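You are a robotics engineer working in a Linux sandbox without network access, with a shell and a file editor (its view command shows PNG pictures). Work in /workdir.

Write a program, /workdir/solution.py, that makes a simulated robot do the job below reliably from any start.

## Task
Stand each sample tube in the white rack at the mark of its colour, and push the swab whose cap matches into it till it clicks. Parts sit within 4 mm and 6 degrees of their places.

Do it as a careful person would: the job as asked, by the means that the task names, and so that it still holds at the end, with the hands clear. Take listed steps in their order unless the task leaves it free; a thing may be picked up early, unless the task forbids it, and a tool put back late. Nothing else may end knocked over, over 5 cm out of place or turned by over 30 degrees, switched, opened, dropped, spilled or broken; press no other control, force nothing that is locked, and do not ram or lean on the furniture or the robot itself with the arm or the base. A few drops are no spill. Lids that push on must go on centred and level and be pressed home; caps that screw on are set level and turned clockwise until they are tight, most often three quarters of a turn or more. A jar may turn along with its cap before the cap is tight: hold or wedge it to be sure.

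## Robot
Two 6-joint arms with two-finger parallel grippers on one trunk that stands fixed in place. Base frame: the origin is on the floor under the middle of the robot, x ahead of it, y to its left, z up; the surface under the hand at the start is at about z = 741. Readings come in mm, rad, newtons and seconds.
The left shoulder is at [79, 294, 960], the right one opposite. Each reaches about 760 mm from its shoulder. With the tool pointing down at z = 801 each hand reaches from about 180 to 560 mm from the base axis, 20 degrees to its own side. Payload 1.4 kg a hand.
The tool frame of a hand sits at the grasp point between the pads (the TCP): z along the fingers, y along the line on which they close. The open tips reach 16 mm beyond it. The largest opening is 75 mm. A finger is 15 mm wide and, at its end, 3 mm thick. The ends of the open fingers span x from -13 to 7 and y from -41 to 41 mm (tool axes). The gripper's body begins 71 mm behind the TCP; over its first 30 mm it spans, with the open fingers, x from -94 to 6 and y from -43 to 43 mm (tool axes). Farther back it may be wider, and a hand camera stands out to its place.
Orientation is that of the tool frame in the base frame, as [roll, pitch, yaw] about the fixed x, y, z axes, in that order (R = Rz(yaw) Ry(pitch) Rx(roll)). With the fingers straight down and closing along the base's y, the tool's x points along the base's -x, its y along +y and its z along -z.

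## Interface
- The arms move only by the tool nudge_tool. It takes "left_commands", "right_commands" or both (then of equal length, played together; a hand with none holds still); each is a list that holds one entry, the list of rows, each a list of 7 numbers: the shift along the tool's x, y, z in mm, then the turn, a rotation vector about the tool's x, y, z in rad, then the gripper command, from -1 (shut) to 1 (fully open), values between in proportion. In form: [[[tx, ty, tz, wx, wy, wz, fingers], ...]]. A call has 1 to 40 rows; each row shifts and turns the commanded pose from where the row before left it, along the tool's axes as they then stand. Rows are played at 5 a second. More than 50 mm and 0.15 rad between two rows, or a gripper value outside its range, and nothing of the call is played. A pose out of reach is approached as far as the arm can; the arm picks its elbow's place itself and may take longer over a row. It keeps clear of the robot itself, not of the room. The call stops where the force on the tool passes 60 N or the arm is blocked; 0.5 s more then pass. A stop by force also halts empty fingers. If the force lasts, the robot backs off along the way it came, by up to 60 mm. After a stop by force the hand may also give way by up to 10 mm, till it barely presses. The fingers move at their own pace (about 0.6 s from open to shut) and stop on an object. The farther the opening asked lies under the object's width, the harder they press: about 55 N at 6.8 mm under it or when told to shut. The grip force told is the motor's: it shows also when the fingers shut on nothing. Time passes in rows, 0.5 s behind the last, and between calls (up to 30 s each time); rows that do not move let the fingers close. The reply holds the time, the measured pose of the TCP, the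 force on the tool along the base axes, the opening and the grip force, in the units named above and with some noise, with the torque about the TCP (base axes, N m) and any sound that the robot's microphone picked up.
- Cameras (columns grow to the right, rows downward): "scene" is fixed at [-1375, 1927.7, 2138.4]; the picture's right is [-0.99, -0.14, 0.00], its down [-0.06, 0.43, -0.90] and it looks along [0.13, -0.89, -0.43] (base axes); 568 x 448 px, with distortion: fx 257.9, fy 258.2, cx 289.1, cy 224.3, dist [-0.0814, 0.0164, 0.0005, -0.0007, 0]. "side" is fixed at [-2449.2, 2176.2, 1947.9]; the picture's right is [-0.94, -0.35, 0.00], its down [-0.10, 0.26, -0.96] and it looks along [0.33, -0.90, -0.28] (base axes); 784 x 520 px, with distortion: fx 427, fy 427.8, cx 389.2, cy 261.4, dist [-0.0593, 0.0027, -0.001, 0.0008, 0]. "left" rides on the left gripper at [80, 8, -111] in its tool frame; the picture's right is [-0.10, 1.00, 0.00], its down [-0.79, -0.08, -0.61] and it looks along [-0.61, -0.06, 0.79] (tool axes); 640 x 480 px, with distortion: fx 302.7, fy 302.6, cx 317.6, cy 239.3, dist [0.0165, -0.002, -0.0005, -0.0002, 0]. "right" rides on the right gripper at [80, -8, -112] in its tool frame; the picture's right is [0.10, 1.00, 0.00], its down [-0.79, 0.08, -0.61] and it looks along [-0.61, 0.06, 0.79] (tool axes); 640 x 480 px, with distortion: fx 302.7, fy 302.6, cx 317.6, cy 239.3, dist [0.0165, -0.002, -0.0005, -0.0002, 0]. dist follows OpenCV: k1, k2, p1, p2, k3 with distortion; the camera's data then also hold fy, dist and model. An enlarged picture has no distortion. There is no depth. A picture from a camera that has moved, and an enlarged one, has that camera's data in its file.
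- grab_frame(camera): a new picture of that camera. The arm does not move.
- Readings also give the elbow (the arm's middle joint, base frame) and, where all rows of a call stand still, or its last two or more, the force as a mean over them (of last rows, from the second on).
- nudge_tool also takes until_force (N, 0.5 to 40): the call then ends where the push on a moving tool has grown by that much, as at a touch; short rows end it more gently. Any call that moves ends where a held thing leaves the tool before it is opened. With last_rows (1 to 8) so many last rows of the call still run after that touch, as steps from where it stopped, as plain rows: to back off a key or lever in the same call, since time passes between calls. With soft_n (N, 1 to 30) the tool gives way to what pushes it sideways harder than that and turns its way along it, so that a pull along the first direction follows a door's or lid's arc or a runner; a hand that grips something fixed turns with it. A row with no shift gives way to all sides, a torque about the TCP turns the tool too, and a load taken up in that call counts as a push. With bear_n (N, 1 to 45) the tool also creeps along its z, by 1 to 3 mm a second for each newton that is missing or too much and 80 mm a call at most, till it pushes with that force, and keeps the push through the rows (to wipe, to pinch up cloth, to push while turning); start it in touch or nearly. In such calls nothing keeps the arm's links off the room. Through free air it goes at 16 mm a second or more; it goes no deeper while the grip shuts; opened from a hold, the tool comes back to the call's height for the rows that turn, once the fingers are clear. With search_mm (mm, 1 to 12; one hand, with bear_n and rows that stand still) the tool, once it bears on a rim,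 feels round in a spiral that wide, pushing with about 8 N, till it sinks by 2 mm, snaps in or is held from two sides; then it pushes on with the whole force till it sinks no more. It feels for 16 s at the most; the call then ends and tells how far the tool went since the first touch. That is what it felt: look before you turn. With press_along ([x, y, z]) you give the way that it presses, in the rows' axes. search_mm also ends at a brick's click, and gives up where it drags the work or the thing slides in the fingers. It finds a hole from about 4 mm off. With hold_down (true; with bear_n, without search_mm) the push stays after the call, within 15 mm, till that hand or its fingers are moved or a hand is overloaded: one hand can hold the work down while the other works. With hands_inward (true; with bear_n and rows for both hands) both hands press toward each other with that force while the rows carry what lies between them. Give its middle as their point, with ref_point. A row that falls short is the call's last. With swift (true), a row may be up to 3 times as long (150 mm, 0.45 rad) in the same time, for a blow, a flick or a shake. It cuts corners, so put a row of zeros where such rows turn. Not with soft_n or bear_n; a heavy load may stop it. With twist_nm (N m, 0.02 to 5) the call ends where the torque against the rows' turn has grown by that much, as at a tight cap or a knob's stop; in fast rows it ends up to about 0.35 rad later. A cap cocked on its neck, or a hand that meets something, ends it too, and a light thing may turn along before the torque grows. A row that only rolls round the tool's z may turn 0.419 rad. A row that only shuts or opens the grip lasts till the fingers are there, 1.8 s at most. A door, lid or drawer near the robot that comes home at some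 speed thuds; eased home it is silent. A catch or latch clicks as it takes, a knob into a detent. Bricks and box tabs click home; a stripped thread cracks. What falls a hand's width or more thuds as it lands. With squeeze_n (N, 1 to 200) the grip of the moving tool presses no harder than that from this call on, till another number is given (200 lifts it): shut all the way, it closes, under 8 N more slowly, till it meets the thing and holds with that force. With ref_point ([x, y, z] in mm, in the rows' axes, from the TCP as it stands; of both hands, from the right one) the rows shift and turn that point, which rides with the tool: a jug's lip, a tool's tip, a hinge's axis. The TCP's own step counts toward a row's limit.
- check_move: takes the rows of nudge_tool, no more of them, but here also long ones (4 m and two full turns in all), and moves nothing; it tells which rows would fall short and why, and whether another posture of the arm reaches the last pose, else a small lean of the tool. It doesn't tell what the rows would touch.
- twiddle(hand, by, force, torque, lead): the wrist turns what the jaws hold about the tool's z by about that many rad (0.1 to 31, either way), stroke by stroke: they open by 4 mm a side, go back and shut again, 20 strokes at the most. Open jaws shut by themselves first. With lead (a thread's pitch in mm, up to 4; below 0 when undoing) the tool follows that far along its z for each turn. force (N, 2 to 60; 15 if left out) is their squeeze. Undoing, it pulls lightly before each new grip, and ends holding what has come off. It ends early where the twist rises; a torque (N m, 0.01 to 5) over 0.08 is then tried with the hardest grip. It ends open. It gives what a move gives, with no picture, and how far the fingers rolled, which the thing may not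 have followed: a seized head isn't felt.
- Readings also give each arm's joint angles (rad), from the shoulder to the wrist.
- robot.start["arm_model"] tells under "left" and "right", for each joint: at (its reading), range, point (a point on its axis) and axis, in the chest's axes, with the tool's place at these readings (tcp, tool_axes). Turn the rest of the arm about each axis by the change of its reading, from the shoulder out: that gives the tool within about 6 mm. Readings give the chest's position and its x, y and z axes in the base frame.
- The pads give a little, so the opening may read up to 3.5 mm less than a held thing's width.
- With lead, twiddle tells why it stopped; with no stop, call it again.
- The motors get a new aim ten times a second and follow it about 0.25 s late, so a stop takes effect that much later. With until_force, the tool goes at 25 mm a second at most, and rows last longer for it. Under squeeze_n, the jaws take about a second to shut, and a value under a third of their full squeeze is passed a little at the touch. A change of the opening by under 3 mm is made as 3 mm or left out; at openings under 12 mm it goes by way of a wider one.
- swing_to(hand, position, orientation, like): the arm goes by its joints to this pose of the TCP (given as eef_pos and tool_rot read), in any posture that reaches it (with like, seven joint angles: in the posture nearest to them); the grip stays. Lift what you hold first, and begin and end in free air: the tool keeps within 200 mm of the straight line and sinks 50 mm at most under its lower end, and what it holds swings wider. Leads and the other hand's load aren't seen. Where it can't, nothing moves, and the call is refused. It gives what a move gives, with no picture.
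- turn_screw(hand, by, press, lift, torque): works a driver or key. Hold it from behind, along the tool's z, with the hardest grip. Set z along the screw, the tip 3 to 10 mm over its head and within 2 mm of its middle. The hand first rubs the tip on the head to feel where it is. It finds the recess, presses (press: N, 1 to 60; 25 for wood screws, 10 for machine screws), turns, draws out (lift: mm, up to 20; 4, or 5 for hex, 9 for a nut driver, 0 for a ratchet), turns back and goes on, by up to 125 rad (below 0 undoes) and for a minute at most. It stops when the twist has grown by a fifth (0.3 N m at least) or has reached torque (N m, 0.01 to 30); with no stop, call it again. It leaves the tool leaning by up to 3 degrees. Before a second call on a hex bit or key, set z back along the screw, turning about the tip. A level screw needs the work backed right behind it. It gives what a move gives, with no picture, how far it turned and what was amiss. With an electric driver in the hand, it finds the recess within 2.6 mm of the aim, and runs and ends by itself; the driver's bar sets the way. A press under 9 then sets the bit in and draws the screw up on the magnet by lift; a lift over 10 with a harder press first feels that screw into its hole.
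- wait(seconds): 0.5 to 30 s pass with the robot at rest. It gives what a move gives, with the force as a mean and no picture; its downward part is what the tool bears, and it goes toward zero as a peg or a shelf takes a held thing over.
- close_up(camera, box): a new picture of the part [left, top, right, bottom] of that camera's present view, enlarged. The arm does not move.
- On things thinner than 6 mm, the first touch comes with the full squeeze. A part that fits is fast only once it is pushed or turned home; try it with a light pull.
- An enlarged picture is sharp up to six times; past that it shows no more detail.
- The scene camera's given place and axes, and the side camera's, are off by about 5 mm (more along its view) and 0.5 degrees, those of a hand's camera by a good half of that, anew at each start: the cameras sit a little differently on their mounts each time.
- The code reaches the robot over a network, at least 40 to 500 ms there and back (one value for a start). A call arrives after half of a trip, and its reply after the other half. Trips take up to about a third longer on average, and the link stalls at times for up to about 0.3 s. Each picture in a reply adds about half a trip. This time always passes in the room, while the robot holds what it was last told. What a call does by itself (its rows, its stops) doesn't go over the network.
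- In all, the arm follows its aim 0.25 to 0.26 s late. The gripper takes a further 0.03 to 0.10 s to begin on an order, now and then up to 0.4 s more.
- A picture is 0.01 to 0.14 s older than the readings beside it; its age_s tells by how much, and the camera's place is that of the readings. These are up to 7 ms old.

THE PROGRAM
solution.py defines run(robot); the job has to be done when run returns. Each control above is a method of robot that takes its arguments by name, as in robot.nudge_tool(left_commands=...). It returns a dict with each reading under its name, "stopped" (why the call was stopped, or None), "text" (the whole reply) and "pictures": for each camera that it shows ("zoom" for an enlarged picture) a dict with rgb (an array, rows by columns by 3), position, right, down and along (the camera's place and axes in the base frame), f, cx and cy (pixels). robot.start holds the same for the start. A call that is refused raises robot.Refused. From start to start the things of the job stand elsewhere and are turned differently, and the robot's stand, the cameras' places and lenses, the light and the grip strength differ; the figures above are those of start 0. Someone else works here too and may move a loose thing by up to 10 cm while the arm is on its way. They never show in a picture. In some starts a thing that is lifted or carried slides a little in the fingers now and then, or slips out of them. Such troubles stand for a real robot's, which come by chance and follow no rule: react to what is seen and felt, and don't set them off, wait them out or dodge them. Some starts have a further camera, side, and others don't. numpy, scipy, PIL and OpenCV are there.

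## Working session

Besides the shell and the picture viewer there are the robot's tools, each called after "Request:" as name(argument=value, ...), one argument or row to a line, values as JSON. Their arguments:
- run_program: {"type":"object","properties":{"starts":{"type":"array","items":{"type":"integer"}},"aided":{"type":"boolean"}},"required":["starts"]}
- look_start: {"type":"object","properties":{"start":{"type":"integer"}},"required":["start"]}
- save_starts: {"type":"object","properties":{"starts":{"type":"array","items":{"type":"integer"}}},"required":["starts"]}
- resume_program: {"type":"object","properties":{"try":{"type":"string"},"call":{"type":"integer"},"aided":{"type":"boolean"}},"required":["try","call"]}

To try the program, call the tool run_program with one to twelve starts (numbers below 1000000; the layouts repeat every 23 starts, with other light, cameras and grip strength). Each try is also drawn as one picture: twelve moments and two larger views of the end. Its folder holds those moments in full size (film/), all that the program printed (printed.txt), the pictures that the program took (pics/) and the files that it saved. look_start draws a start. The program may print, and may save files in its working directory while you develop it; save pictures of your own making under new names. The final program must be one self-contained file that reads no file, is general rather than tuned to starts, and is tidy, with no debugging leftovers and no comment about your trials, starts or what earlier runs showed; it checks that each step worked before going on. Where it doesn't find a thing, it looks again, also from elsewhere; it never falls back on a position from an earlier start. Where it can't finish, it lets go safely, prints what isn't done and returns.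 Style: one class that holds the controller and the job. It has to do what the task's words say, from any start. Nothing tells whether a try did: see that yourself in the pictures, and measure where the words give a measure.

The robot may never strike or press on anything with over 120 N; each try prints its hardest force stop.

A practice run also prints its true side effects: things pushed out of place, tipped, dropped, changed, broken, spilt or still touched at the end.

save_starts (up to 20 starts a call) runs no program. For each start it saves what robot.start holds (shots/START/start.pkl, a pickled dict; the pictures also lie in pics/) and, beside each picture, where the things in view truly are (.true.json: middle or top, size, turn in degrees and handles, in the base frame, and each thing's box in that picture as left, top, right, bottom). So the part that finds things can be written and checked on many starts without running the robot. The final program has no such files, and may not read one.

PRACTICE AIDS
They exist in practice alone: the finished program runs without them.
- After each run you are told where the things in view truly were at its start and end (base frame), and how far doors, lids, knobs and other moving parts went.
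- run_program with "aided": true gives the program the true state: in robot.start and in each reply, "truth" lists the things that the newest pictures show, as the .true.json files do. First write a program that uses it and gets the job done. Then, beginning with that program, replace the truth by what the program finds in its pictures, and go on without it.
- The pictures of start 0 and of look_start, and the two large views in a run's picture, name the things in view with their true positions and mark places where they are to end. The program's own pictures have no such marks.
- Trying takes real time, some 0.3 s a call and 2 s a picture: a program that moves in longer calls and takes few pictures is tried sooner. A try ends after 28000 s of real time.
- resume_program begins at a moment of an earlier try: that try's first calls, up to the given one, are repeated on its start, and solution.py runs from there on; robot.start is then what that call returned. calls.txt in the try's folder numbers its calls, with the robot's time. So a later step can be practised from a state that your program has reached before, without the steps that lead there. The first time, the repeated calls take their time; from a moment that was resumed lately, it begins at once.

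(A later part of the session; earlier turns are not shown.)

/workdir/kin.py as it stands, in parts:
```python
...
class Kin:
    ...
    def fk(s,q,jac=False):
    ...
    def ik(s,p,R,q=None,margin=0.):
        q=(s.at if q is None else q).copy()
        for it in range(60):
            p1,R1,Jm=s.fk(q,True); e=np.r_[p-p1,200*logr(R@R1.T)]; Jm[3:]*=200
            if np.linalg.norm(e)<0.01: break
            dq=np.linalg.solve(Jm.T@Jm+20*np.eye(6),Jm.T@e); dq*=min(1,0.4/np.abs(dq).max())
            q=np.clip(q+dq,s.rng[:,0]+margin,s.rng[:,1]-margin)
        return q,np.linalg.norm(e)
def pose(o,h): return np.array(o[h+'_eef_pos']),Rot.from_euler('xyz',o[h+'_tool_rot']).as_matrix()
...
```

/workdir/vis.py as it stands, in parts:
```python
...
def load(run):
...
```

Request:
run_program(
  starts=[46,47,50],
)

```text
start 46: the program ran to its end; ended at 144 s after 109 calls; force stops 0; side effects: none; picture: runs/007_start46/film.png
truly, at the start (base frame, mm): red banded tube middle [429.0, 282.0, 791.0], turned -127.0 degrees; yellow banded tube middle [328.0, 359.0, 791.0], turned -127.0 degrees; green banded tube middle [462.0, 256.0, 791.0], turned -127.0 degrees; blue banded tube middle [362.0, 334.0, 791.0], turned -127.0 degrees; purple banded tube middle [395.0, 308.0, 791.0], turned -127.0 degrees; red capped swab middle [362.0, -188.0, 800.0], turned -84.0 degrees; yellow capped swab middle [488.0, -176.0, 800.0], turned -84.0 degrees; green capped swab middle [404.0, -184.0, 800.0], turned -84.0 degrees; blue capped swab middle [320.0, -192.0, 800.0], turned -84.0 degrees; purple capped swab middle [446.0, -180.0, 800.0], turned -84.0 degrees; grey tube block middle [395.0, 308.0, 756.0], turned -127.0 degrees; swab stand middle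 [404.0, -184.0, 783.0], turned -84.0 degrees; teal swab middle [497.0, 455.0, 756.0], turned -5.0 degrees; sample swab leaflet middle [645.0, 119.0, 874.0], turned -85.0 degrees; teal swab middle [499.0, 480.0, 756.0], turned -5.0 degrees; label card middle [363.0, 558.0, 771.0], turned -95.0 degrees
truly, at the end (base frame, mm): red banded tube middle [429.0, 282.0, 791.0], turned -127.0 degrees; yellow banded tube middle [328.0, 359.0, 791.0], turned -127.0 degrees; green banded tube middle [462.0, 256.0, 791.0], turned -127.0 degrees; blue banded tube middle [362.0, 334.0, 791.0], turned -127.0 degrees; purple banded tube middle [395.0, 308.0, 791.0], turned -127.0 degrees; red capped swab middle [362.0, -188.0, 800.0], turned -84.0 degrees; yellow capped swab middle [488.0, -176.0, 800.0], turned -84.0 degrees; green capped swab middle [404.0, -184.0, 800.0], turned -84.0 degrees; blue capped swab middle [320.0, -192.0, 800.0], turned -84.0 degrees; purple capped swab middle [446.0, -180.0, 800.0], turned -84.0 degrees; grey tube block middle [395.0, 308.0, 756.0], turned -127.0 degrees; swab stand middle [404.0, -184.0, 783.0], turned -84.0 degrees; sample swab leaflet middle [645.0, 119.0, 874.0], turned -85.0 degrees; teal swab middle [497.0, 455.0, 756.0], turned -5.0 degrees; teal swab middle [499.0, 480.0, 756.0], turned -5.0 degrees; oil stained swab middle [501.0, 506.0, 756.0], turned -5.0 degrees
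f_pos: [298.9, 130.2, 758.7]
left_tool_rot: [3.14, 0.168, 2.786]
left_ft_force: [-2.6, 1.8, 1.8]
left_torque: [-0.05, -0.01, 0.01]
left_gripper_width: 0.0
left_finger_force: 43.1
left_joint angles: [0.606, 0.454, 0.0, 2.238, 0.29, 1.613, 0.246]
left_elbow: [171.9, 223.0, 1197.3]
right_eef_pos: [267.8, -59.5, 970.9]
right_tool_rot: [3.14, 0.007, -3.129]
right_ft_force: [-0.7, 0.0, 0.3]
right_torque: [-0.02, -0.02, 0.01]
right_gripper_width: 75.0
right_finger_force: 0.1
right_joint angles: [0.766, 0.286, 0.0, 1.532, 1.316, 1.574, 0.754]
right_elbow: [128.0, -233.9, 1213.3]
l
['stopped', 'text', 'time_s', 'left_eef_pos', 'left_tool_rot', 'left_ft_force', 'left_torque', 'left_gripper_width', 'left_finger_force', 'left_joint angles', 'left_elbow', 'right_eef_pos', 'right_tool_rot', 'right_ft_force', 'right_torque', 'right_gripper_width', 'right_finger_force', 'right_joint angles', 'right_elbow', "left joints allow a turn about the tool's z of", 'chest position', 'chest axes', 'stopped in row 11 (left hand)', 'pictures']
still 118.1 [299.1 130.3 759. ] [1.7, -2.2, 2.5] None [300. 130. 740.]
press 119.4 [299.1 130.5 758.5] [-1.5, 0.9, 5.8] None [300. 130. 738.]
press 120.6 [298.5 130.2 757.8] [-1.1, 1.6, 13.1] None [300. 130. 736.]
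press 121.9 [298.6 130.6 757.4] [-1.8, 3.0, 19.7] None [300. 130. 734.]
press 123.1 [297.8 130.3 757. ] [-0.5, 1.4, 27.6] None [300. 130. 732.]
press 124.4 [297.5 130.9 756. ] [-1.3, 0.4, 30.1] None [300. 130. 730.]
press 125.6 [296.4 132.  754.1] [-0.1, 1.6, 30.0] None [300. 130. 728.]
press 126.8 [294.9 133.1 753. ] [-1.7, 1.2, 35.8] None [300. 130. 726.]
up 128.1 [295.5 132.3 753.8] [-0.1, 0.7, 31.4] None [300. 130. 728.]
up 129.3 [297.2 131.4 755.6] [-0.4, 1.9, 30.9] None [300. 130. 730.]
up 130.6 [298.2 131.  757. ] [-0.2, 1.3, 26.2] None [300. 130. 732.]
up 131.9 [298.4 131.  757.3] [0.0, 0.1, 22.9] None [300. 130. 734.]
up 133.1 [298.7 130.9 757.6] [0.7, -0.1, 16.2] None [300. 130. 736.]
up 134.3 [298.9 130.8 757.9] [0.9, 0.7, 11.5] None [300. 130. 738.]
up 135.6 [299.2 130.6 758.7] [0.9, -0.5, 4.8] None [300. 130. 740.]
up 136.8 [299.6 130.4 759.4] [3.1, -2.1, -2.5] None [300. 130. 742.]
up 138.1 [300.6 130.  761.5] [1.3, -1.5, -3.1] None [300. 130. 744.]
up 139.3 [301.  129.7 763.3] [1.3, -0.6, -2.6] None [300. 130. 746.]
up 140.6 [300.8 129.1 765.2] [2.1, -1.2, -2.0] None [300. 130. 748.]
up 141.8 [299.7 129.3 767.5] [0.9, -0.4, -3.1] None [300. 130. 750.]
free 143.7 [299.7 129.2 807.5] [0.1, 0.4, -3.0] None [300. 130. 790.]

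start 47: the program ran to its end; ended at 153 s after 109 calls; force stops 0; side effects: none; picture: runs/007_start47/film.png
truly, at the start (base frame, mm): red banded tube middle [444.0, 229.0, 782.0], turned -112.0 degrees; yellow banded tube middle [333.0, 275.0, 782.0], turned -112.0 degrees; green banded tube middle [482.0, 214.0, 782.0], turned -112.0 degrees; blue banded tube middle [370.0, 260.0, 782.0], turned -112.0 degrees; purple banded tube middle [407.0, 245.0, 782.0], turned -112.0 degrees; red capped swab middle [314.0, -187.0, 790.0], turned -95.0 degrees; yellow capped swab middle [434.0, -198.0, 790.0], turned -95.0 degrees; green capped swab middle [354.0, -190.0, 790.0], turned -95.0 degrees; blue capped swab middle [274.0, -183.0, 790.0], turned -95.0 degrees; purple capped swab middle [394.0, -194.0, 790.0], turned -95.0 degrees; swab stand middle [354.0, -190.0, 775.0], turned -95.0 degrees; grey tube block middle [407.0, 245.0, 749.0], turned -112.0 degrees; teal swab middle [480.0, 380.0, 750.0], turned -4.0 degrees; label card middle [344.0, 475.0, 765.0], turned -94.0 degrees; teal swab middle [482.0, 404.0, 750.0], turned -4.0 degrees; sample swab leaflet middle [645.0, -48.0, 862.0], turned -89.0 degrees
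truly, at the end (base frame, mm): red banded tube middle [444.0, 229.0, 782.0], turned -112.0 degrees; yellow banded tube middle [333.0, 275.0, 782.0], turned -112.0 degrees; green banded tube middle [482.0, 214.0, 782.0], turned -112.0 degrees; blue banded tube middle [370.0, 260.0, 782.0], turned -112.0 degrees; purple banded tube middle [407.0, 245.0, 782.0], turned -112.0 degrees; red capped swab middle [314.0, -187.0, 790.0], turned -95.0 degrees; yellow capped swab middle [434.0, -198.0, 790.0], turned -95.0 degrees; green capped swab middle [354.0, -190.0, 790.0], turned -95.0 degrees; blue capped swab middle [274.0, -183.0, 790.0], turned -95.0 degrees; purple capped swab middle [394.0, -194.0, 790.0], turned -95.0 degrees; grey tube block middle [407.0, 245.0, 749.0], turned -112.0 degrees; swab stand middle [354.0, -190.0, 775.0], turned -95.0 degrees; teal swab middle [480.0, 380.0, 750.0], turned -4.0 degrees; teal swab middle [482.0, 404.0, 750.0], turned -4.0 degrees; label card middle [344.0, 475.0, 765.0], turned -94.0 degrees; oil stained swab middle [483.0, 428.0, 750.0], turned -4.0 degrees
f_pos: [300.2, 130.0, 751.6]
left_tool_rot: [3.14, 0.168, 2.791]
left_ft_force: [-2.3, 2.0, 2.8]
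left_torque: [-0.03, -0.09, 0.0]
left_gripper_width: 0.0
left_finger_force: 41.3
left_joint angles: [0.604, 0.478, 0.0, 2.236, 0.264, 1.614, 0.25]
left_elbow: [177.2, 220.1, 1194.2]
right_eef_pos: [268.5, -59.5, 963.3]
right_tool_rot: [-3.14, 0.01, -3.131]
right_ft_force: [0.4, -0.9, 0.0]
right_torque: [0.01, -0.02, -0.01]
right_gripper_width: 75.0
right_finger_force: 0.0
right_joint angles: [0.766, 0.29, 0.0, 1.557, 1.29, 1.58, 0.756]
right_elbow: [129.0, -234.1, 1213.1]
left 
['stopped', 'text', 'time_s', 'left_eef_pos', 'left_tool_rot', 'left_ft_force', 'left_torque', 'left_gripper_width', 'left_finger_force', 'left_joint angles', 'left_elbow', 'right_eef_pos', 'right_tool_rot', 'right_ft_force', 'right_torque', 'right_gripper_width', 'right_finger_force', 'right_joint angles', 'right_elbow', "left joints allow a turn about the tool's z of", 'chest position', 'chest axes', 'stopped in row 14 (left hand)', 'pictures']
still 125.9 [300.2 130.  751.8] [2.0, -1.2, 2.8] None [300. 130. 740.]
press 127.2 [300.  130.2 751.4] [1.5, -0.8, 7.5] None [300. 130. 738.]
press 128.6 [300.  130.5 751. ] [0.6, -0.4, 14.9] None [300. 130. 736.]
press 129.9 [299.9 130.6 750.6] [-1.8, 2.2, 21.7] None [300. 130. 734.]
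press 131.3 [299.6 130.6 750.1] [-2.4, 2.2, 28.5] None [300. 130. 732.]
press 132.6 [297.8 131.1 748.2] [-0.3, 1.4, 30.0] None [300. 130. 730.]
press 133.9 [297.  131.7 747.1] [-2.7, 2.3, 34.4] None [300. 130. 728.]
press 135.2 [296.1 132.5 746.3] [-3.6, 2.7, 36.2] None [300. 130. 726.]
up 136.6 [296.6 132.2 746.8] [-1.2, 0.9, 32.1] None [300. 130. 728.]
up 137.9 [298.6 131.9 748.9] [-1.2, 1.0, 31.4] None [300. 130. 730.]
up 139.2 [299.2 130.6 750.2] [0.2, 0.4, 27.6] None [300. 130. 732.]
up 140.6 [299.6 130.5 750.7] [0.6, -0.4, 20.0] None [300. 130. 734.]
up 141.9 [300.1 130.  751.4] [0.6, -0.4, 13.0] None [300. 130. 736.]
up 143.2 [300.3 129.9 751.7] [-0.7, 0.1, 8.8] None [300. 130. 738.]
up 144.6 [300.2 130.1 751.9] [2.3, -2.0, 3.7] None [300. 130. 740.]
up 145.9 [300.  129.6 752.1] [3.8, -0.3, -0.9] None [300. 130. 742.]
up 147.2 [301.2 129.  754.6] [3.3, -1.0, -2.4] None [300. 130. 744.]
up 148.6 [301.1 129.3 756.3] [2.1, -0.5, -3.0] None [300. 130. 746.]
up 149.9 [300.8 129.6 758. ] [1.8, -1.7, -2.1] None [300. 130. 748.]
up 151.2 [300.4 130.3 760. ] [0.1, -0.8, -2.7] None [300. 130. 750.]
free 153.2 [300.7 130.3 800.4] [1.2, 0.7, -2.4] None [300. 130. 790.]

start 50: the program ran to its end; ended at 144 s after 109 calls; force stops 0; side effects: none; picture: runs/007_start50/film.png
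truly, at the start (base frame, mm): red banded tube middle [480.0, 308.0, 799.0], turned -73.0 degrees; yellow banded tube middle [358.0, 271.0, 799.0], turned -73.0 degrees; green banded tube middle [521.0, 321.0, 799.0], turned -73.0 degrees; blue banded tube middle [399.0, 283.0, 799.0], turned -73.0 degrees; purple banded tube middle [440.0, 296.0, 799.0], turned -73.0 degrees; red capped swab middle [482.0, -190.0, 808.0], turned -76.0 degrees; yellow capped swab middle [606.0, -161.0, 808.0], turned -76.0 degrees; green capped swab middle [523.0, -180.0, 808.0], turned -76.0 degrees; blue capped swab middle [441.0, -200.0, 808.0], turned -76.0 degrees; purple capped swab middle [565.0, -171.0, 808.0], turned -76.0 degrees; grey tube block middle [440.0, 296.0, 764.0], turned -73.0 degrees; teal swab middle [484.0, 475.0, 764.0], turned 6.0 degrees; swab stand middle [523.0, -180.0, 791.0], turned -76.0 degrees; teal swab middle [482.0, 499.0, 764.0], turned 6.0 degrees; label card middle [334.0, 546.0, 779.0], turned -84.0 degrees; label block middle [349.0, 548.0, 763.0], turned -84.0 degrees
truly, at the end (base frame, mm): red banded tube middle [480.0, 308.0, 799.0], turned -73.0 degrees; yellow banded tube middle [358.0, 271.0, 799.0], turned -73.0 degrees; green banded tube middle [521.0, 321.0, 799.0], turned -73.0 degrees; blue banded tube middle [399.0, 283.0, 799.0], turned -73.0 degrees; purple banded tube middle [440.0, 296.0, 799.0], turned -73.0 degrees; red capped swab middle [482.0, -190.0, 808.0], turned -76.0 degrees; yellow capped swab middle [606.0, -161.0, 808.0], turned -76.0 degrees; green capped swab middle [523.0, -180.0, 808.0], turned -76.0 degrees; blue capped swab middle [441.0, -200.0, 808.0], turned -76.0 degrees; purple capped swab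 middle [565.0, -171.0, 808.0], turned -76.0 degrees; grey tube block middle [440.0, 296.0, 764.0], turned -73.0 degrees; swab stand middle [523.0, -180.0, 791.0], turned -76.0 degrees; teal swab middle [484.0, 475.0, 764.0], turned 6.0 degrees; teal swab middle [482.0, 499.0, 764.0], turned 6.0 degrees; label card middle [334.0, 546.0, 779.0], turned -84.0 degrees; label block middle [349.0, 548.0, 763.0], turned -84.0 degrees
eef_pos: [299.9, 130.5, 766.0]
left_tool_rot: [3.142, 0.171, 2.786]
left_ft_force: [1.5, -1.4, 3.1]
left_torque: [0.05, 0.08, -0.02]
left_gripper_width: 0.0
left_finger_force: 44.3
left_joint angles: [0.602, 0.429, 0.0, 2.232, 0.314, 1.613, 0.243]
left_elbow: [166.8, 226.0, 1200.1]
right_eef_pos: [288.2, -416.0, 978.0]
right_tool_rot: [-3.135, -0.011, 3.129]
right_ft_force: [-0.2, 0.3, 0.2]
right_torque: [0.01, -0.02, 0.04]
right_gripper_width: 75.1
right_finger_force: 0.0
right_joint angles: [-0.4, 0.098, 0.0, 1.733, 1.318, 1.581, -0.387]
right_elbow: [101.9, -318.0, 1223.0
['stopped', 'text', 'time_s', 'left_eef_pos', 'left_tool_rot', 'left_ft_force', 'left_torque', 'left_gripper_width', 'left_finger_force', 'left_joint angles', 'left_elbow', 'right_eef_pos', 'right_tool_rot', 'right_ft_force', 'right_torque', 'right_gripper_width', 'right_finger_force', 'right_joint angles', 'right_elbow', "left joints allow a turn about the tool's z of", 'chest position', 'chest axes', 'stopped in row 9 (left hand)', 'pictures']
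still 118.1 [300.1 130.4 766.1] [-3.2, 1.1, 2.0] None [300. 130. 740.]
press 119.3 [299.9 130.6 765.7] [-0.9, 0.1, 4.4] None [300. 130. 738.]
press 120.6 [299.5 130.5 765.3] [-1.7, 0.5, 12.6] None [300. 130. 736.]
press 121.8 [299.2 130.5 764.8] [-1.5, 0.9, 18.4] None [300. 130. 734.]
press 123.1 [299.3 130.8 764.5] [-1.7, 1.5, 22.8] None [300. 130. 732.]
press 124.3 [298.4 130.5 763.6] [-1.8, 1.5, 29.4] None [300. 130. 730.]
press 125.6 [296.9 131.6 761.4] [-0.7, 0.9, 30.3] None [300. 130. 728.]
press 126.8 [296.2 131.8 760.5] [-1.8, 1.2, 32.5] None [300. 130. 726.]
up 128.1 [297.3 130.8 761.9] [-2.1, 0.5, 31.1] None [300. 130. 728.]
up 129.3 [298.6 130.3 763.8] [0.1, 0.7, 29.5] None [300. 130. 730.]
up 130.6 [298.8 130.3 764.2] [1.3, -1.0, 24.4] None [300. 130. 732.]
up 131.8 [298.8 129.8 764.8] [1.0, -0.7, 18.9] None [300. 130. 734.]
up 133.1 [298.7 129.5 765.1] [1.0, 0.4, 12.3] None [300. 130. 736.]
up 134.3 [299.  129.7 765.5] [2.4, -1.2, 7.5] None [300. 130. 738.]
up 135.6 [299.8 129.8 766.6] [3.9, -1.8, -2.3] None [300. 130. 740.]
up 136.8 [300.3 129.5 766.7] [0.1, 0.3, -2.8] None [300. 130. 742.]
up 138.1 [300.2 129.3 768.8] [1.3, -0.3, -2.2] None [300. 130. 744.]
up 139.3 [300.  129.7 770.8] [0.7, 0.0, -3.1] None [300. 130. 746.]
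up 140.6 [300.3 129.6 772.6] [0.8, -1.0, -3.1] None [300. 130. 748.]
up 141.8 [300.7 129.7 775.2] [1.9, -1.2, -3.2] None [300. 130. 750.]
free 143.7 [299.3 129.6 813.4] [0.2, -0.1, -1.9] None [300. 130. 790.]
```

```bash
cd /workdir && cat > t9.py <<'EOF'
from vis import *
for run in ['007_start46','007_start50']:
    L=pickle.load(open(f'runs/{run}/log.pkl','rb')); K=Kin(L[0][2],'left')
    for n,kw,o in L:
        if 'until_force' in kw: print(o['text'][-330:])
    q=L[1][2]['qc']['left']
    for i,(n,kw,o) in enumerate(L[1:87]):
        if run.endswith('50') and i>30: break
        p,R=pose(o,'left'); qr,e=K.ik(p,R,o['qc']['left']); pc,_=K.fk(o['qc']['left'])
        if i==0: qr0=qr; qc0=o['qc']['left']
        print(i,(pc-[400,130,900]).round(0),(p-pc).round(1),'qc',(1000*(o['qc']['left']-qc0)).round(0),'lag',(1000*(qr-o['qc']['left'])).round(0))
EOF
python t9.py | sed 's/\. / /g; s/\.\]/]/g; s/  */ /g'
```

```text
13.3]
left joints allow a turn about the tool's z of: [2.443, -1.745]
chest position: [-0.1, 0.1, 960.0]
chest axes: [[1.0, 0.0, 0.0], [0.0, 1.0, 0.0], [0.0, 0.0, 1.0]]
stopped in row 11 (left hand): the force on the tool changed by as much as was asked; the commanded pose now lies on the row's line, as far along as the tool got
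0 [-0 0 -0] [-1.9 -1.4 1.8] qc [0 0 0 0 0 0] lag [ 0 -1 -7 15 -10 7]
1 [-0 1 -0] [-2.8 -1.1 0.5] qc [-3 -2 2 -1 -1 -2] lag [ 2 -1 -4 14 -8 10]
2 [-0 2 -0] [-2.5 -1.2 -0.1] qc [-5 -3 4 -1 -2 -5] lag [ 2 1 -4 12 -6 9]
3 [-0 3 -0] [-2.4 -1.8 0 ] qc [-8 -5 6 -2 -3 -7] lag [ 4 3 -6 13 -5 11]
4 [-0 4 -0] [-1.8 -1.2 -0.3] qc [-10 -7 8 -2 -4 -9] lag [ 2 4 -6 12 -6 7]
5 [-0 5 -0] [-1.8 -1.2 -0.6] qc [-13 -8 10 -3 -5 -12] lag [ 2 4 -5 11 -6 7]
6 [-0 6 -0] [-2.1 -1.3 -1.1] qc [-15 -10 12 -3 -6 -14] lag [ 3 6 -6 12 -3 8]
7 [-0 7 -0] [-1.5 -0.4 -1.9] qc [-18 -11 14 -4 -8 -16] lag [ 1 7 -4 9 -2 6]
8 [-0 8 -0] [-1.5 -1.4 -1.9] qc [-21 -13 16 -4 -9 -19] lag [ 4 9 -6 10 -1 9]
9 [-0 7 -0] [-2 -0.2 -1.6] qc [-18 -11 14 -4 -8 -16] lag [ 1 5 -3 10 -2 7]
10 [-0 6 -0] [-2.4 -0.2 -1.5] qc [-15 -10 12 -3 -6 -14] lag [ 2 3 -0 8 -3 5]
11 [-0 5 -0] [-2.1 0.4 -1.4] qc [-13 -8 10 -3 -5 -12] lag [-0 3 -0 9 -3 3]
12 [-0 4 -0] [-2 0.5 -1 ] qc [-10 -7 8 -2 -4 -9] lag [-1 2 -0 9 -4 1]
13 [-0 3 -0] [-2.5 0.8 -1.2] qc [-8 -5 6 -2 -3 -7] lag [-1 -0 3 7 -6 -2]
14 [-0 2 -0] [-2.1 0 -0.7] qc [-5 -3 4 -1 -2 -5] lag [-1 -0 1 7 -8 -3]
15 [-0 1 -0] [-1.7 -0.2 0.1] qc [-3 -2 2 -1 -1 -2] lag [ -1 -2 1 6 -10 -7]
16 [-0 -0 -0] [-1.7 0.8 0.1] qc [ 0 0 -0 0 -0 0] lag [ -3 -3 3 5 -11 -10]
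17 [-0 -1 -0] [-1.4 0.3 0 ] qc [ 3 2 -2 1 1 2] lag [ -2 -1 1 5 -10 -9]
18 [-0 -2 -0] [-2 0.5 0.1] qc [ 5 3 -4 1 2 5] lag [-2 -4 3 5 -9 -9]
19 [-0 -3 -0] [-1.4 0.3 -0.3] qc [ 8 5 -6 2 3 7] lag [ -2 -1 1 4 -10 -9]
20 [-0 -4 -0] [-1.2 0.3 0.6] qc [10 7 -9 2 4 9] lag [ -3 -3 1 4 -11 -10]
21 [-0 -3 -0] [-0.7 -0.1 0.8] qc [ 8 5 -6 2 3 7] lag [-2 -1 -3 6 -9 -7]
22 [-0 -2 -0] [-0.7 -0.8 0.9] qc [ 5 3 -4 1 2 5] lag [-0 -2 -2 4 -8 -5]
23 [-0 -1 -0] [-0.3 -0.7 1.1] qc [ 3 2 -2 1 1 2] lag [-1 -1 -4 5 -8 -4]
24 [-0 -0 -0] [-1 0 -0.4] qc [ 0 0 -0 0 0 0] lag [-2 2 -3 7 -7 -1]
25 [-0 1 -0] [-1 -1 -0.4] qc [-3 -2 2 -1 -1 -2] lag [ 1 4 -5 8 -6 2]
26 [-0 2 -0] [-0.8 -0.9 -0.6] qc [-5 -3 4 -1 -2 -5] lag [ 0 5 -5 7 -6 2]
27 [-0 3 -0] [-0.9 -1 -0.9] qc [-8 -5 6 -2 -3 -7] lag [ 1 6 -6 8 -5 4]
28 [-0 4 -0] [-0.4 -1 -0.8] qc [-10 -7 8 -2 -4 -9] lag [ 0 8 -9 10 -4 6]
29 [ 1 4 -0] [-1.4 -1 -0.8] qc [-11 -3 4 -1 -5 -10] lag [ 2 5 -5 9 -4 7]
30 [ 2 4 -0] [-1.9 -0.4 -1.2] qc [-13 -0 0 -1 -5 -12] lag [ 2 3 -1 7 -2 7]
31 [ 3 4 -0] [-0.9 -0.5 0.4] qc [-14 3 -4 0 -6 -13] lag [ 0 -0 -2 5 -4 5]
32 [ 4 4 -0] [-1.4 -0.8 0.4] qc [-15 6 -8 1 -6 -14] lag [ 1 -2 -1 5 -3 6]
33 [ 5 4 -0] [-1.5 -1.2 0.8] qc [-17 9 -12 2 -7 -15] lag [ 3 -3 0 4 -2 7]
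34 [ 6 4 -0] [-0.8 -1.2 0.5] qc [-18 13 -16 2 -7 -16] lag [ 3 -0 -2 4 -0 8]
35 [ 7 4 -0] [-0.1 -1.4 1.1] qc [-19 16 -20 3 -8 -17] lag [ 3 -1 -3 2 0 8]
36 [ 8 4 -0] [-0.3 -1.2 0.4] qc [-20 19 -24 4 -9 -18] lag [ 2 1 -2 2 0 8]
37 [ 7 4 -0] [ 0.6 -1.3 0.6] qc [-19 16 -20 3 -8 -17] lag [ 1 3 -7 4 -1 6]
38 [ 6 4 -0] [ 0.8 -0.9 0.1] qc [-18 13 -16 2 -7 -16] lag [ 0 5 -7 3 -1 5]
39 [ 5 4 -0] [ 0.8 -0.5 -0.6] qc [-17 10 -12 2 -7 -15] lag [-1 6 -6 3 -2 4]
40 [ 4 4 -0] [-0.6 -0.1 -2 ] qc [-15 6 -8 1 -6 -14] lag [ 0 7 -3 4 -1 4]
41 [ 3 4 -0] [-0.3 -0.2 -1.2] qc [-14 3 -4 0 -6 -13] lag [-0 7 -6 7 -1 4]
42 [ 2 4 -0] [-0.5 0.1 -1.1] qc [-13 -0 0 -1 -5 -12] lag [-1 6 -5 7 -2 1]
43 [ 1 4 -0] [-0.9 0.5 -1.4] qc [-12 -3 4 -1 -5 -10] lag [-1 6 -4 8 -3 1]
44 [ 0 4 -0] [-0.6 -0.2 -1 ] qc [-10 -7 8 -2 -4 -9] lag [ 0 6 -5 8 -2 1]
45 [-1 4 -0] [-1.1 0.3 -1.1] qc [ -9 -10 12 -3 -4 -8] lag [-1 5 -4 9 -3 -1]
46 [-2 4 -0] [-1.9 0.2 -1.3] qc [ -8 -13 16 -4 -3 -7] lag [ 0 4 -3 11 -4 -2]
47 [-3 4 -0] [-1.3 0.3 -0.8] qc [ -6 -16 20 -4 -3 -6] lag [-1 4 -4 10 -4 -3]
48 [-4 4 -0] [-1.4 0.5 -1.1] qc [ -5 -19 24 -5 -2 -5] lag [-1 5 -5 12 -5 -4]
49 [-3 4 -0] [-2.1 0.9 -1.1] qc [ -6 -16 20 -4 -3 -6] lag [-1 2 -1 11 -5 -4]
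50 [-2 4 -0] [-2.9 1 -1.2] qc [ -8 -13 16 -4 -3 -7] lag [-0 -0 2 10 -4 -1]
51 [-1 4 -0] [-2.4 0.7 -0.3] qc [ -9 -10 12 -3 -4 -8] lag [-0 -2 2 8 -3 -1]
52 [-0 4 -0] [-1.9 0.3 0.1] qc [-10 -7 8 -2 -4 -9] lag [ 0 -1 -1 9 -3 -1]
53 [ 1 4 -0] [-2.5 -0 -0.1] qc [-11 -3 4 -1 -5 -10] lag [ 2 -2 2 8 -1 3]
54 [ 2 4 -0] [-2.5 0.6 -0.5] qc [-13 -0 0 -1 -5 -12] lag [ 1 -3 4 6 -1 2]
55 [ 3 4 -0] [-2.3 -0.2 -0.9] qc [-14 3 -4 0 -6 -13] lag [ 2 -1 4 4 -1 3]
56 [ 4 4 -0] [-1.9 -0 -1 ] qc [-15 6 -8 1 -6 -14] lag [ 2 1 1 5 -0 5]
57 [4 4 1] [-1.8 -0 -1.7] qc [-15 5 -10 5 -6 -14] lag [ 1 2 3 3 -0 5]
58 [4 4 2] [-0.8 -0.6 -1.6] qc [-15 4 -13 9 -6 -14] lag [ 1 3 3 -2 -2 4]
59 [4 4 3] [ 0.6 -1.3 -0.9] qc [-15 3 -16 12 -6 -14] lag [ 1 4 -0 -5 -1 4]
60 [4 4 4] [ 0.6 -1.3 -1.7] qc [-15 2 -19 16 -6 -14] lag [ 1 4 2 -8 -1 4]
61 [4 4 5] [ 1 -0.7 -1.9] qc [-15 0 -21 20 -6 -14] lag [-1 5 2 -9 -1 4]
62 [4 4 6] [ 1 -0.7 -1.8] qc [-15 -1 -24 24 -6 -14] lag [-1 5 2 -9 -1 4]
63 [4 4 7] [ 1.2 -0.7 -1.5] qc [-15 -2 -27 28 -6 -14] lag [-1 5 0 -7 -1 4]
64 [4 4 8] [ 1.2 -0.8 -2.2] qc [-15 -3 -30 32 -6 -14] lag [ -1 6 2 -10 -1 4]
65 [4 4 7] [ 0.4 -1.1 -1 ] qc [-15 -2 -27 28 -6 -14] lag [ 1 3 1 -6 -2 4]
66 [4 4 6] [ 0.5 -1.1 -0.2] qc [-15 -1 -24 24 -6 -14] lag [ 1 2 -1 -3 -2 4]
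67 [4 4 5] [-0.3 -0.8 0.1] qc [-15 0 -21 20 -6 -14] lag [ 1 0 -1 1 -2 4]
68 [4 4 4] [-0.4 -0.9 0.8] qc [-15 2 -19 16 -6 -14] lag [ 1 1 -5 6 -2 4]
69 [4 4 3] [-1.2 -0.8 0.6] qc [-15 3 -16 12 -6 -14] lag [ 2 1 -5 9 -2 4]
70 [4 4 2] [-1 -0.3 1.5] qc [-15 4 -13 9 -6 -14] lag [ 0 -1 -7 13 -3 4]
71 [4 4 1] [-1 0.1 0.6] qc [-15 5 -10 5 -6 -14] lag [-1 -0 -4 9 -3 3]
72 [4 4 0] [-1 0.1 1.6] qc [-15 6 -8 1 -6 -14] lag [-1 -1 -6 13 -3 3]
73 [ 4 4 -1] [-1.6 -0.3 2.1] qc [-15 7 -5 -3 -6 -14] lag [ 1 -3 -6 14 -2 4]
74 [ 4 4 -2] [-1.8 -0 1.2] qc [-15 9 -2 -7 -6 -14] lag [ 1 -2 -5 14 -0 5]
75 [ 4 4 -3] [-1.8 -0 2 ] qc [-15 10 0 -11 -6 -14] lag [ 2 -4 -4 14 -0 5]
76 [ 4 4 -4] [-1.9 -0.1 1.1] qc [-15 11 3 -15 -6 -14] lag [ 2 -3 -2 10 0 5]
77 [ 4 4 -3] [-1.5 0.1 0.2] qc [-15 10 0 -11 -6 -14] lag [-0 -1 -0 7 -3 3]
78 [ 4 4 -2] [-1.4 -0.7 -0.2] qc [-15 9 -2 -7 -6 -14] lag [ 2 -1 1 3 -3 3]
79 [ 4 4 -1] [-1.4 -0.3 -0.8] qc [-15 7 -5 -3 -6 -14] lag [ 1 -1 3 0 -2 4]
80 [ 4 4 -0] [-0.3 -0.6 -1 ] qc [-15 6 -8 1 -6 -14] lag [ 0 1 3 -4 -2 4]
81 [4 4 1] [ 0.1 -1.1 -1.5] qc [-15 5 -10 5 -6 -14] lag [ 1 2 4 -8 -1 4]
82 [4 4 2] [ 1.3 -1 -1.3] qc [-15 4 -13 9 -6 -14] lag [-0 4 1 -9 -1 5]
83 [4 4 3] [ 1.3 -0.9 -1.1] qc [-15 3 -16 12 -6 -14] lag [-0 4 1 -8 -1 4]
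84 [4 4 4] [ 1.3 -1 -1.5] qc [-15 2 -19 16 -6 -14] lag [-0 6 -1 -7 -1 5]
85 [4 4 4] [ 1.3 -1 -1.5] qc [-15 2 -19 16 -6 -14] lag [-0 6 -1 -7 -1 5]
]
left joints allow a turn about the tool's z of: [2.443, -1.92]
chest position: [0.1, 0.2, 959.9]
chest axes: [[1.0, 0.0, 0.0001], [0.0, 1.0, 0.0], [-0.0001, 0.0, 1.0]]
stopped in row 9 (left hand): the force on the tool changed by as much as was asked; the commanded pose now lies on the row's line, as far along as the tool got
0 [-0 0 -0] [-1 -0.1 -1.4] qc [0 0 0 0 0 0] lag [ -4 3 0 3 -11 6]
1 [-0 1 -0] [-1.9 0.2 -2.3] qc [-3 -2 2 -1 -1 -2] lag [-3 4 3 3 -9 5]
2 [-0 2 -0] [-1.4 -0.1 -2.1] qc [-5 -3 4 -1 -2 -5] lag [-3 5 1 3 -9 6]
3 [-0 3 -0] [-1.4 -1 -2.1] qc [-8 -5 6 -2 -3 -7] lag [-0 6 -1 3 -8 8]
4 [-0 4 -0] [-0.9 -1.3 -2.1] qc [-10 -7 8 -2 -4 -9] lag [ 1 8 -3 3 -6 8]
5 [-0 5 -0] [-0.4 -1 -2.1] qc [-13 -8 10 -3 -5 -12] lag [ 0 9 -4 3 -4 7]
6 [-0 6 -0] [-0.5 -1.8 -1.6] qc [-15 -10 12 -3 -6 -14] lag [ 2 9 -7 6 -3 9]
7 [-0 7 -0] [-0.8 -1.9 -1.8] qc [-18 -11 14 -4 -8 -16] lag [ 3 9 -5 5 -3 10]
8 [-0 8 -0] [-0.7 -1 -2.3] qc [-21 -13 16 -4 -9 -19] lag [ 1 11 -8 8 -4 7]
9 [-0 7 -0] [-0.7 -0.3 -2.4] qc [-18 -11 14 -4 -8 -16] lag [-1 10 -6 7 -5 4]
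10 [-0 6 -0] [-1.6 -0.2 -2.4] qc [-15 -10 12 -3 -6 -14] lag [-0 7 -2 7 -6 3]
11 [-0 5 -0] [-1.9 -0.1 -2.7] qc [-13 -8 10 -3 -5 -12] lag [-1 6 0 5 -6 1]
12 [-0 4 -0] [-2.4 -0.2 -2.5] qc [-10 -7 8 -2 -4 -9] lag [ 0 5 2 5 -7 -1]
13 [-0 3 -0] [-1.7 -0.6 -1.7] qc [-8 -5 6 -2 -3 -7] lag [ 0 4 -0 5 -8 -3]
14 [-0 2 -0] [-0.4 -0.2 -0.8] qc [-5 -3 4 -1 -2 -5] lag [-2 4 -2 3 -9 -5]
15 [-0 1 -0] [-0.4 0.7 -0.8] qc [-3 -2 2 -1 -1 -2] lag [-5 2 -0 3 -9 -7]
16 [-0 -0 -0] [-0.5 -0.1 -0.6] qc [ 0 0 -0 0 -0 0] lag [ -3 3 -2 4 -10 -8]
17 [-0 -1 -0] [-0.1 0 -0.5] qc [ 3 2 -2 1 1 2] lag [ -3 2 -1 1 -11 -11]
18 [-0 -2 -0] [-0.3 0.4 -0.6] qc [ 5 3 -4 1 2 5] lag [ -3 1 0 1 -10 -13]
19 [-0 -3 -0] [-0.9 0.4 -0.7] qc [ 8 5 -6 2 3 7] lag [ -3 -1 3 -0 -11 -11]
20 [-0 -4 -0] [-1 0.6 -0.5] qc [10 7 -9 2 4 9] lag [ -4 -2 4 0 -11 -11]
21 [-0 -3 -0] [-0.9 -0.4 -0.4] qc [ 8 5 -6 2 3 7] lag [ -1 0 1 1 -10 -9]
22 [-0 -2 -0] [-0.6 -0.3 -0.3] qc [ 5 3 -4 1 2 5] lag [ -2 1 -0 2 -10 -8]
23 [-0 -1 -0] [-0.2 -0.5 -0.3] qc [ 3 2 -2 1 1 2] lag [-2 1 -0 -0 -9 -6]
24 [-0 -0 -0] [ 0.2 -0.8 -0.1] qc [ 0 0 -0 0 0 0] lag [-1 3 -3 1 -7 -4]
25 [-0 1 -0] [-0.8 -0.3 -1.6] qc [-3 -2 2 -1 -1 -2] lag [-1 5 -1 3 -8 -2]
26 [-0 2 -0] [-1 -1.3 -1.5] qc [-5 -3 4 -1 -2 -5] lag [ 1 6 -3 4 -6 0]
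27 [-0 3 -0] [-0.3 -0.6 -1.5] qc [-8 -5 6 -2 -3 -7] lag [-1 7 -4 4 -5 3]
28 [-0 4 -0] [ 0 -0.6 -1.8] qc [-10 -7 8 -2 -4 -9] lag [-1 9 -6 5 -3 5]
29 [ 1 4 -0] [-1 -0.6 -1.8] qc [-12 -3 4 -1 -5 -10] lag [ 1 6 -2 4 -3 6]
30 [ 2 4 -0] [-1.6 0.2 -1.8] qc [-13 -0 0 -1 -5 -12] lag [-1 1 4 0 -4 5]
```

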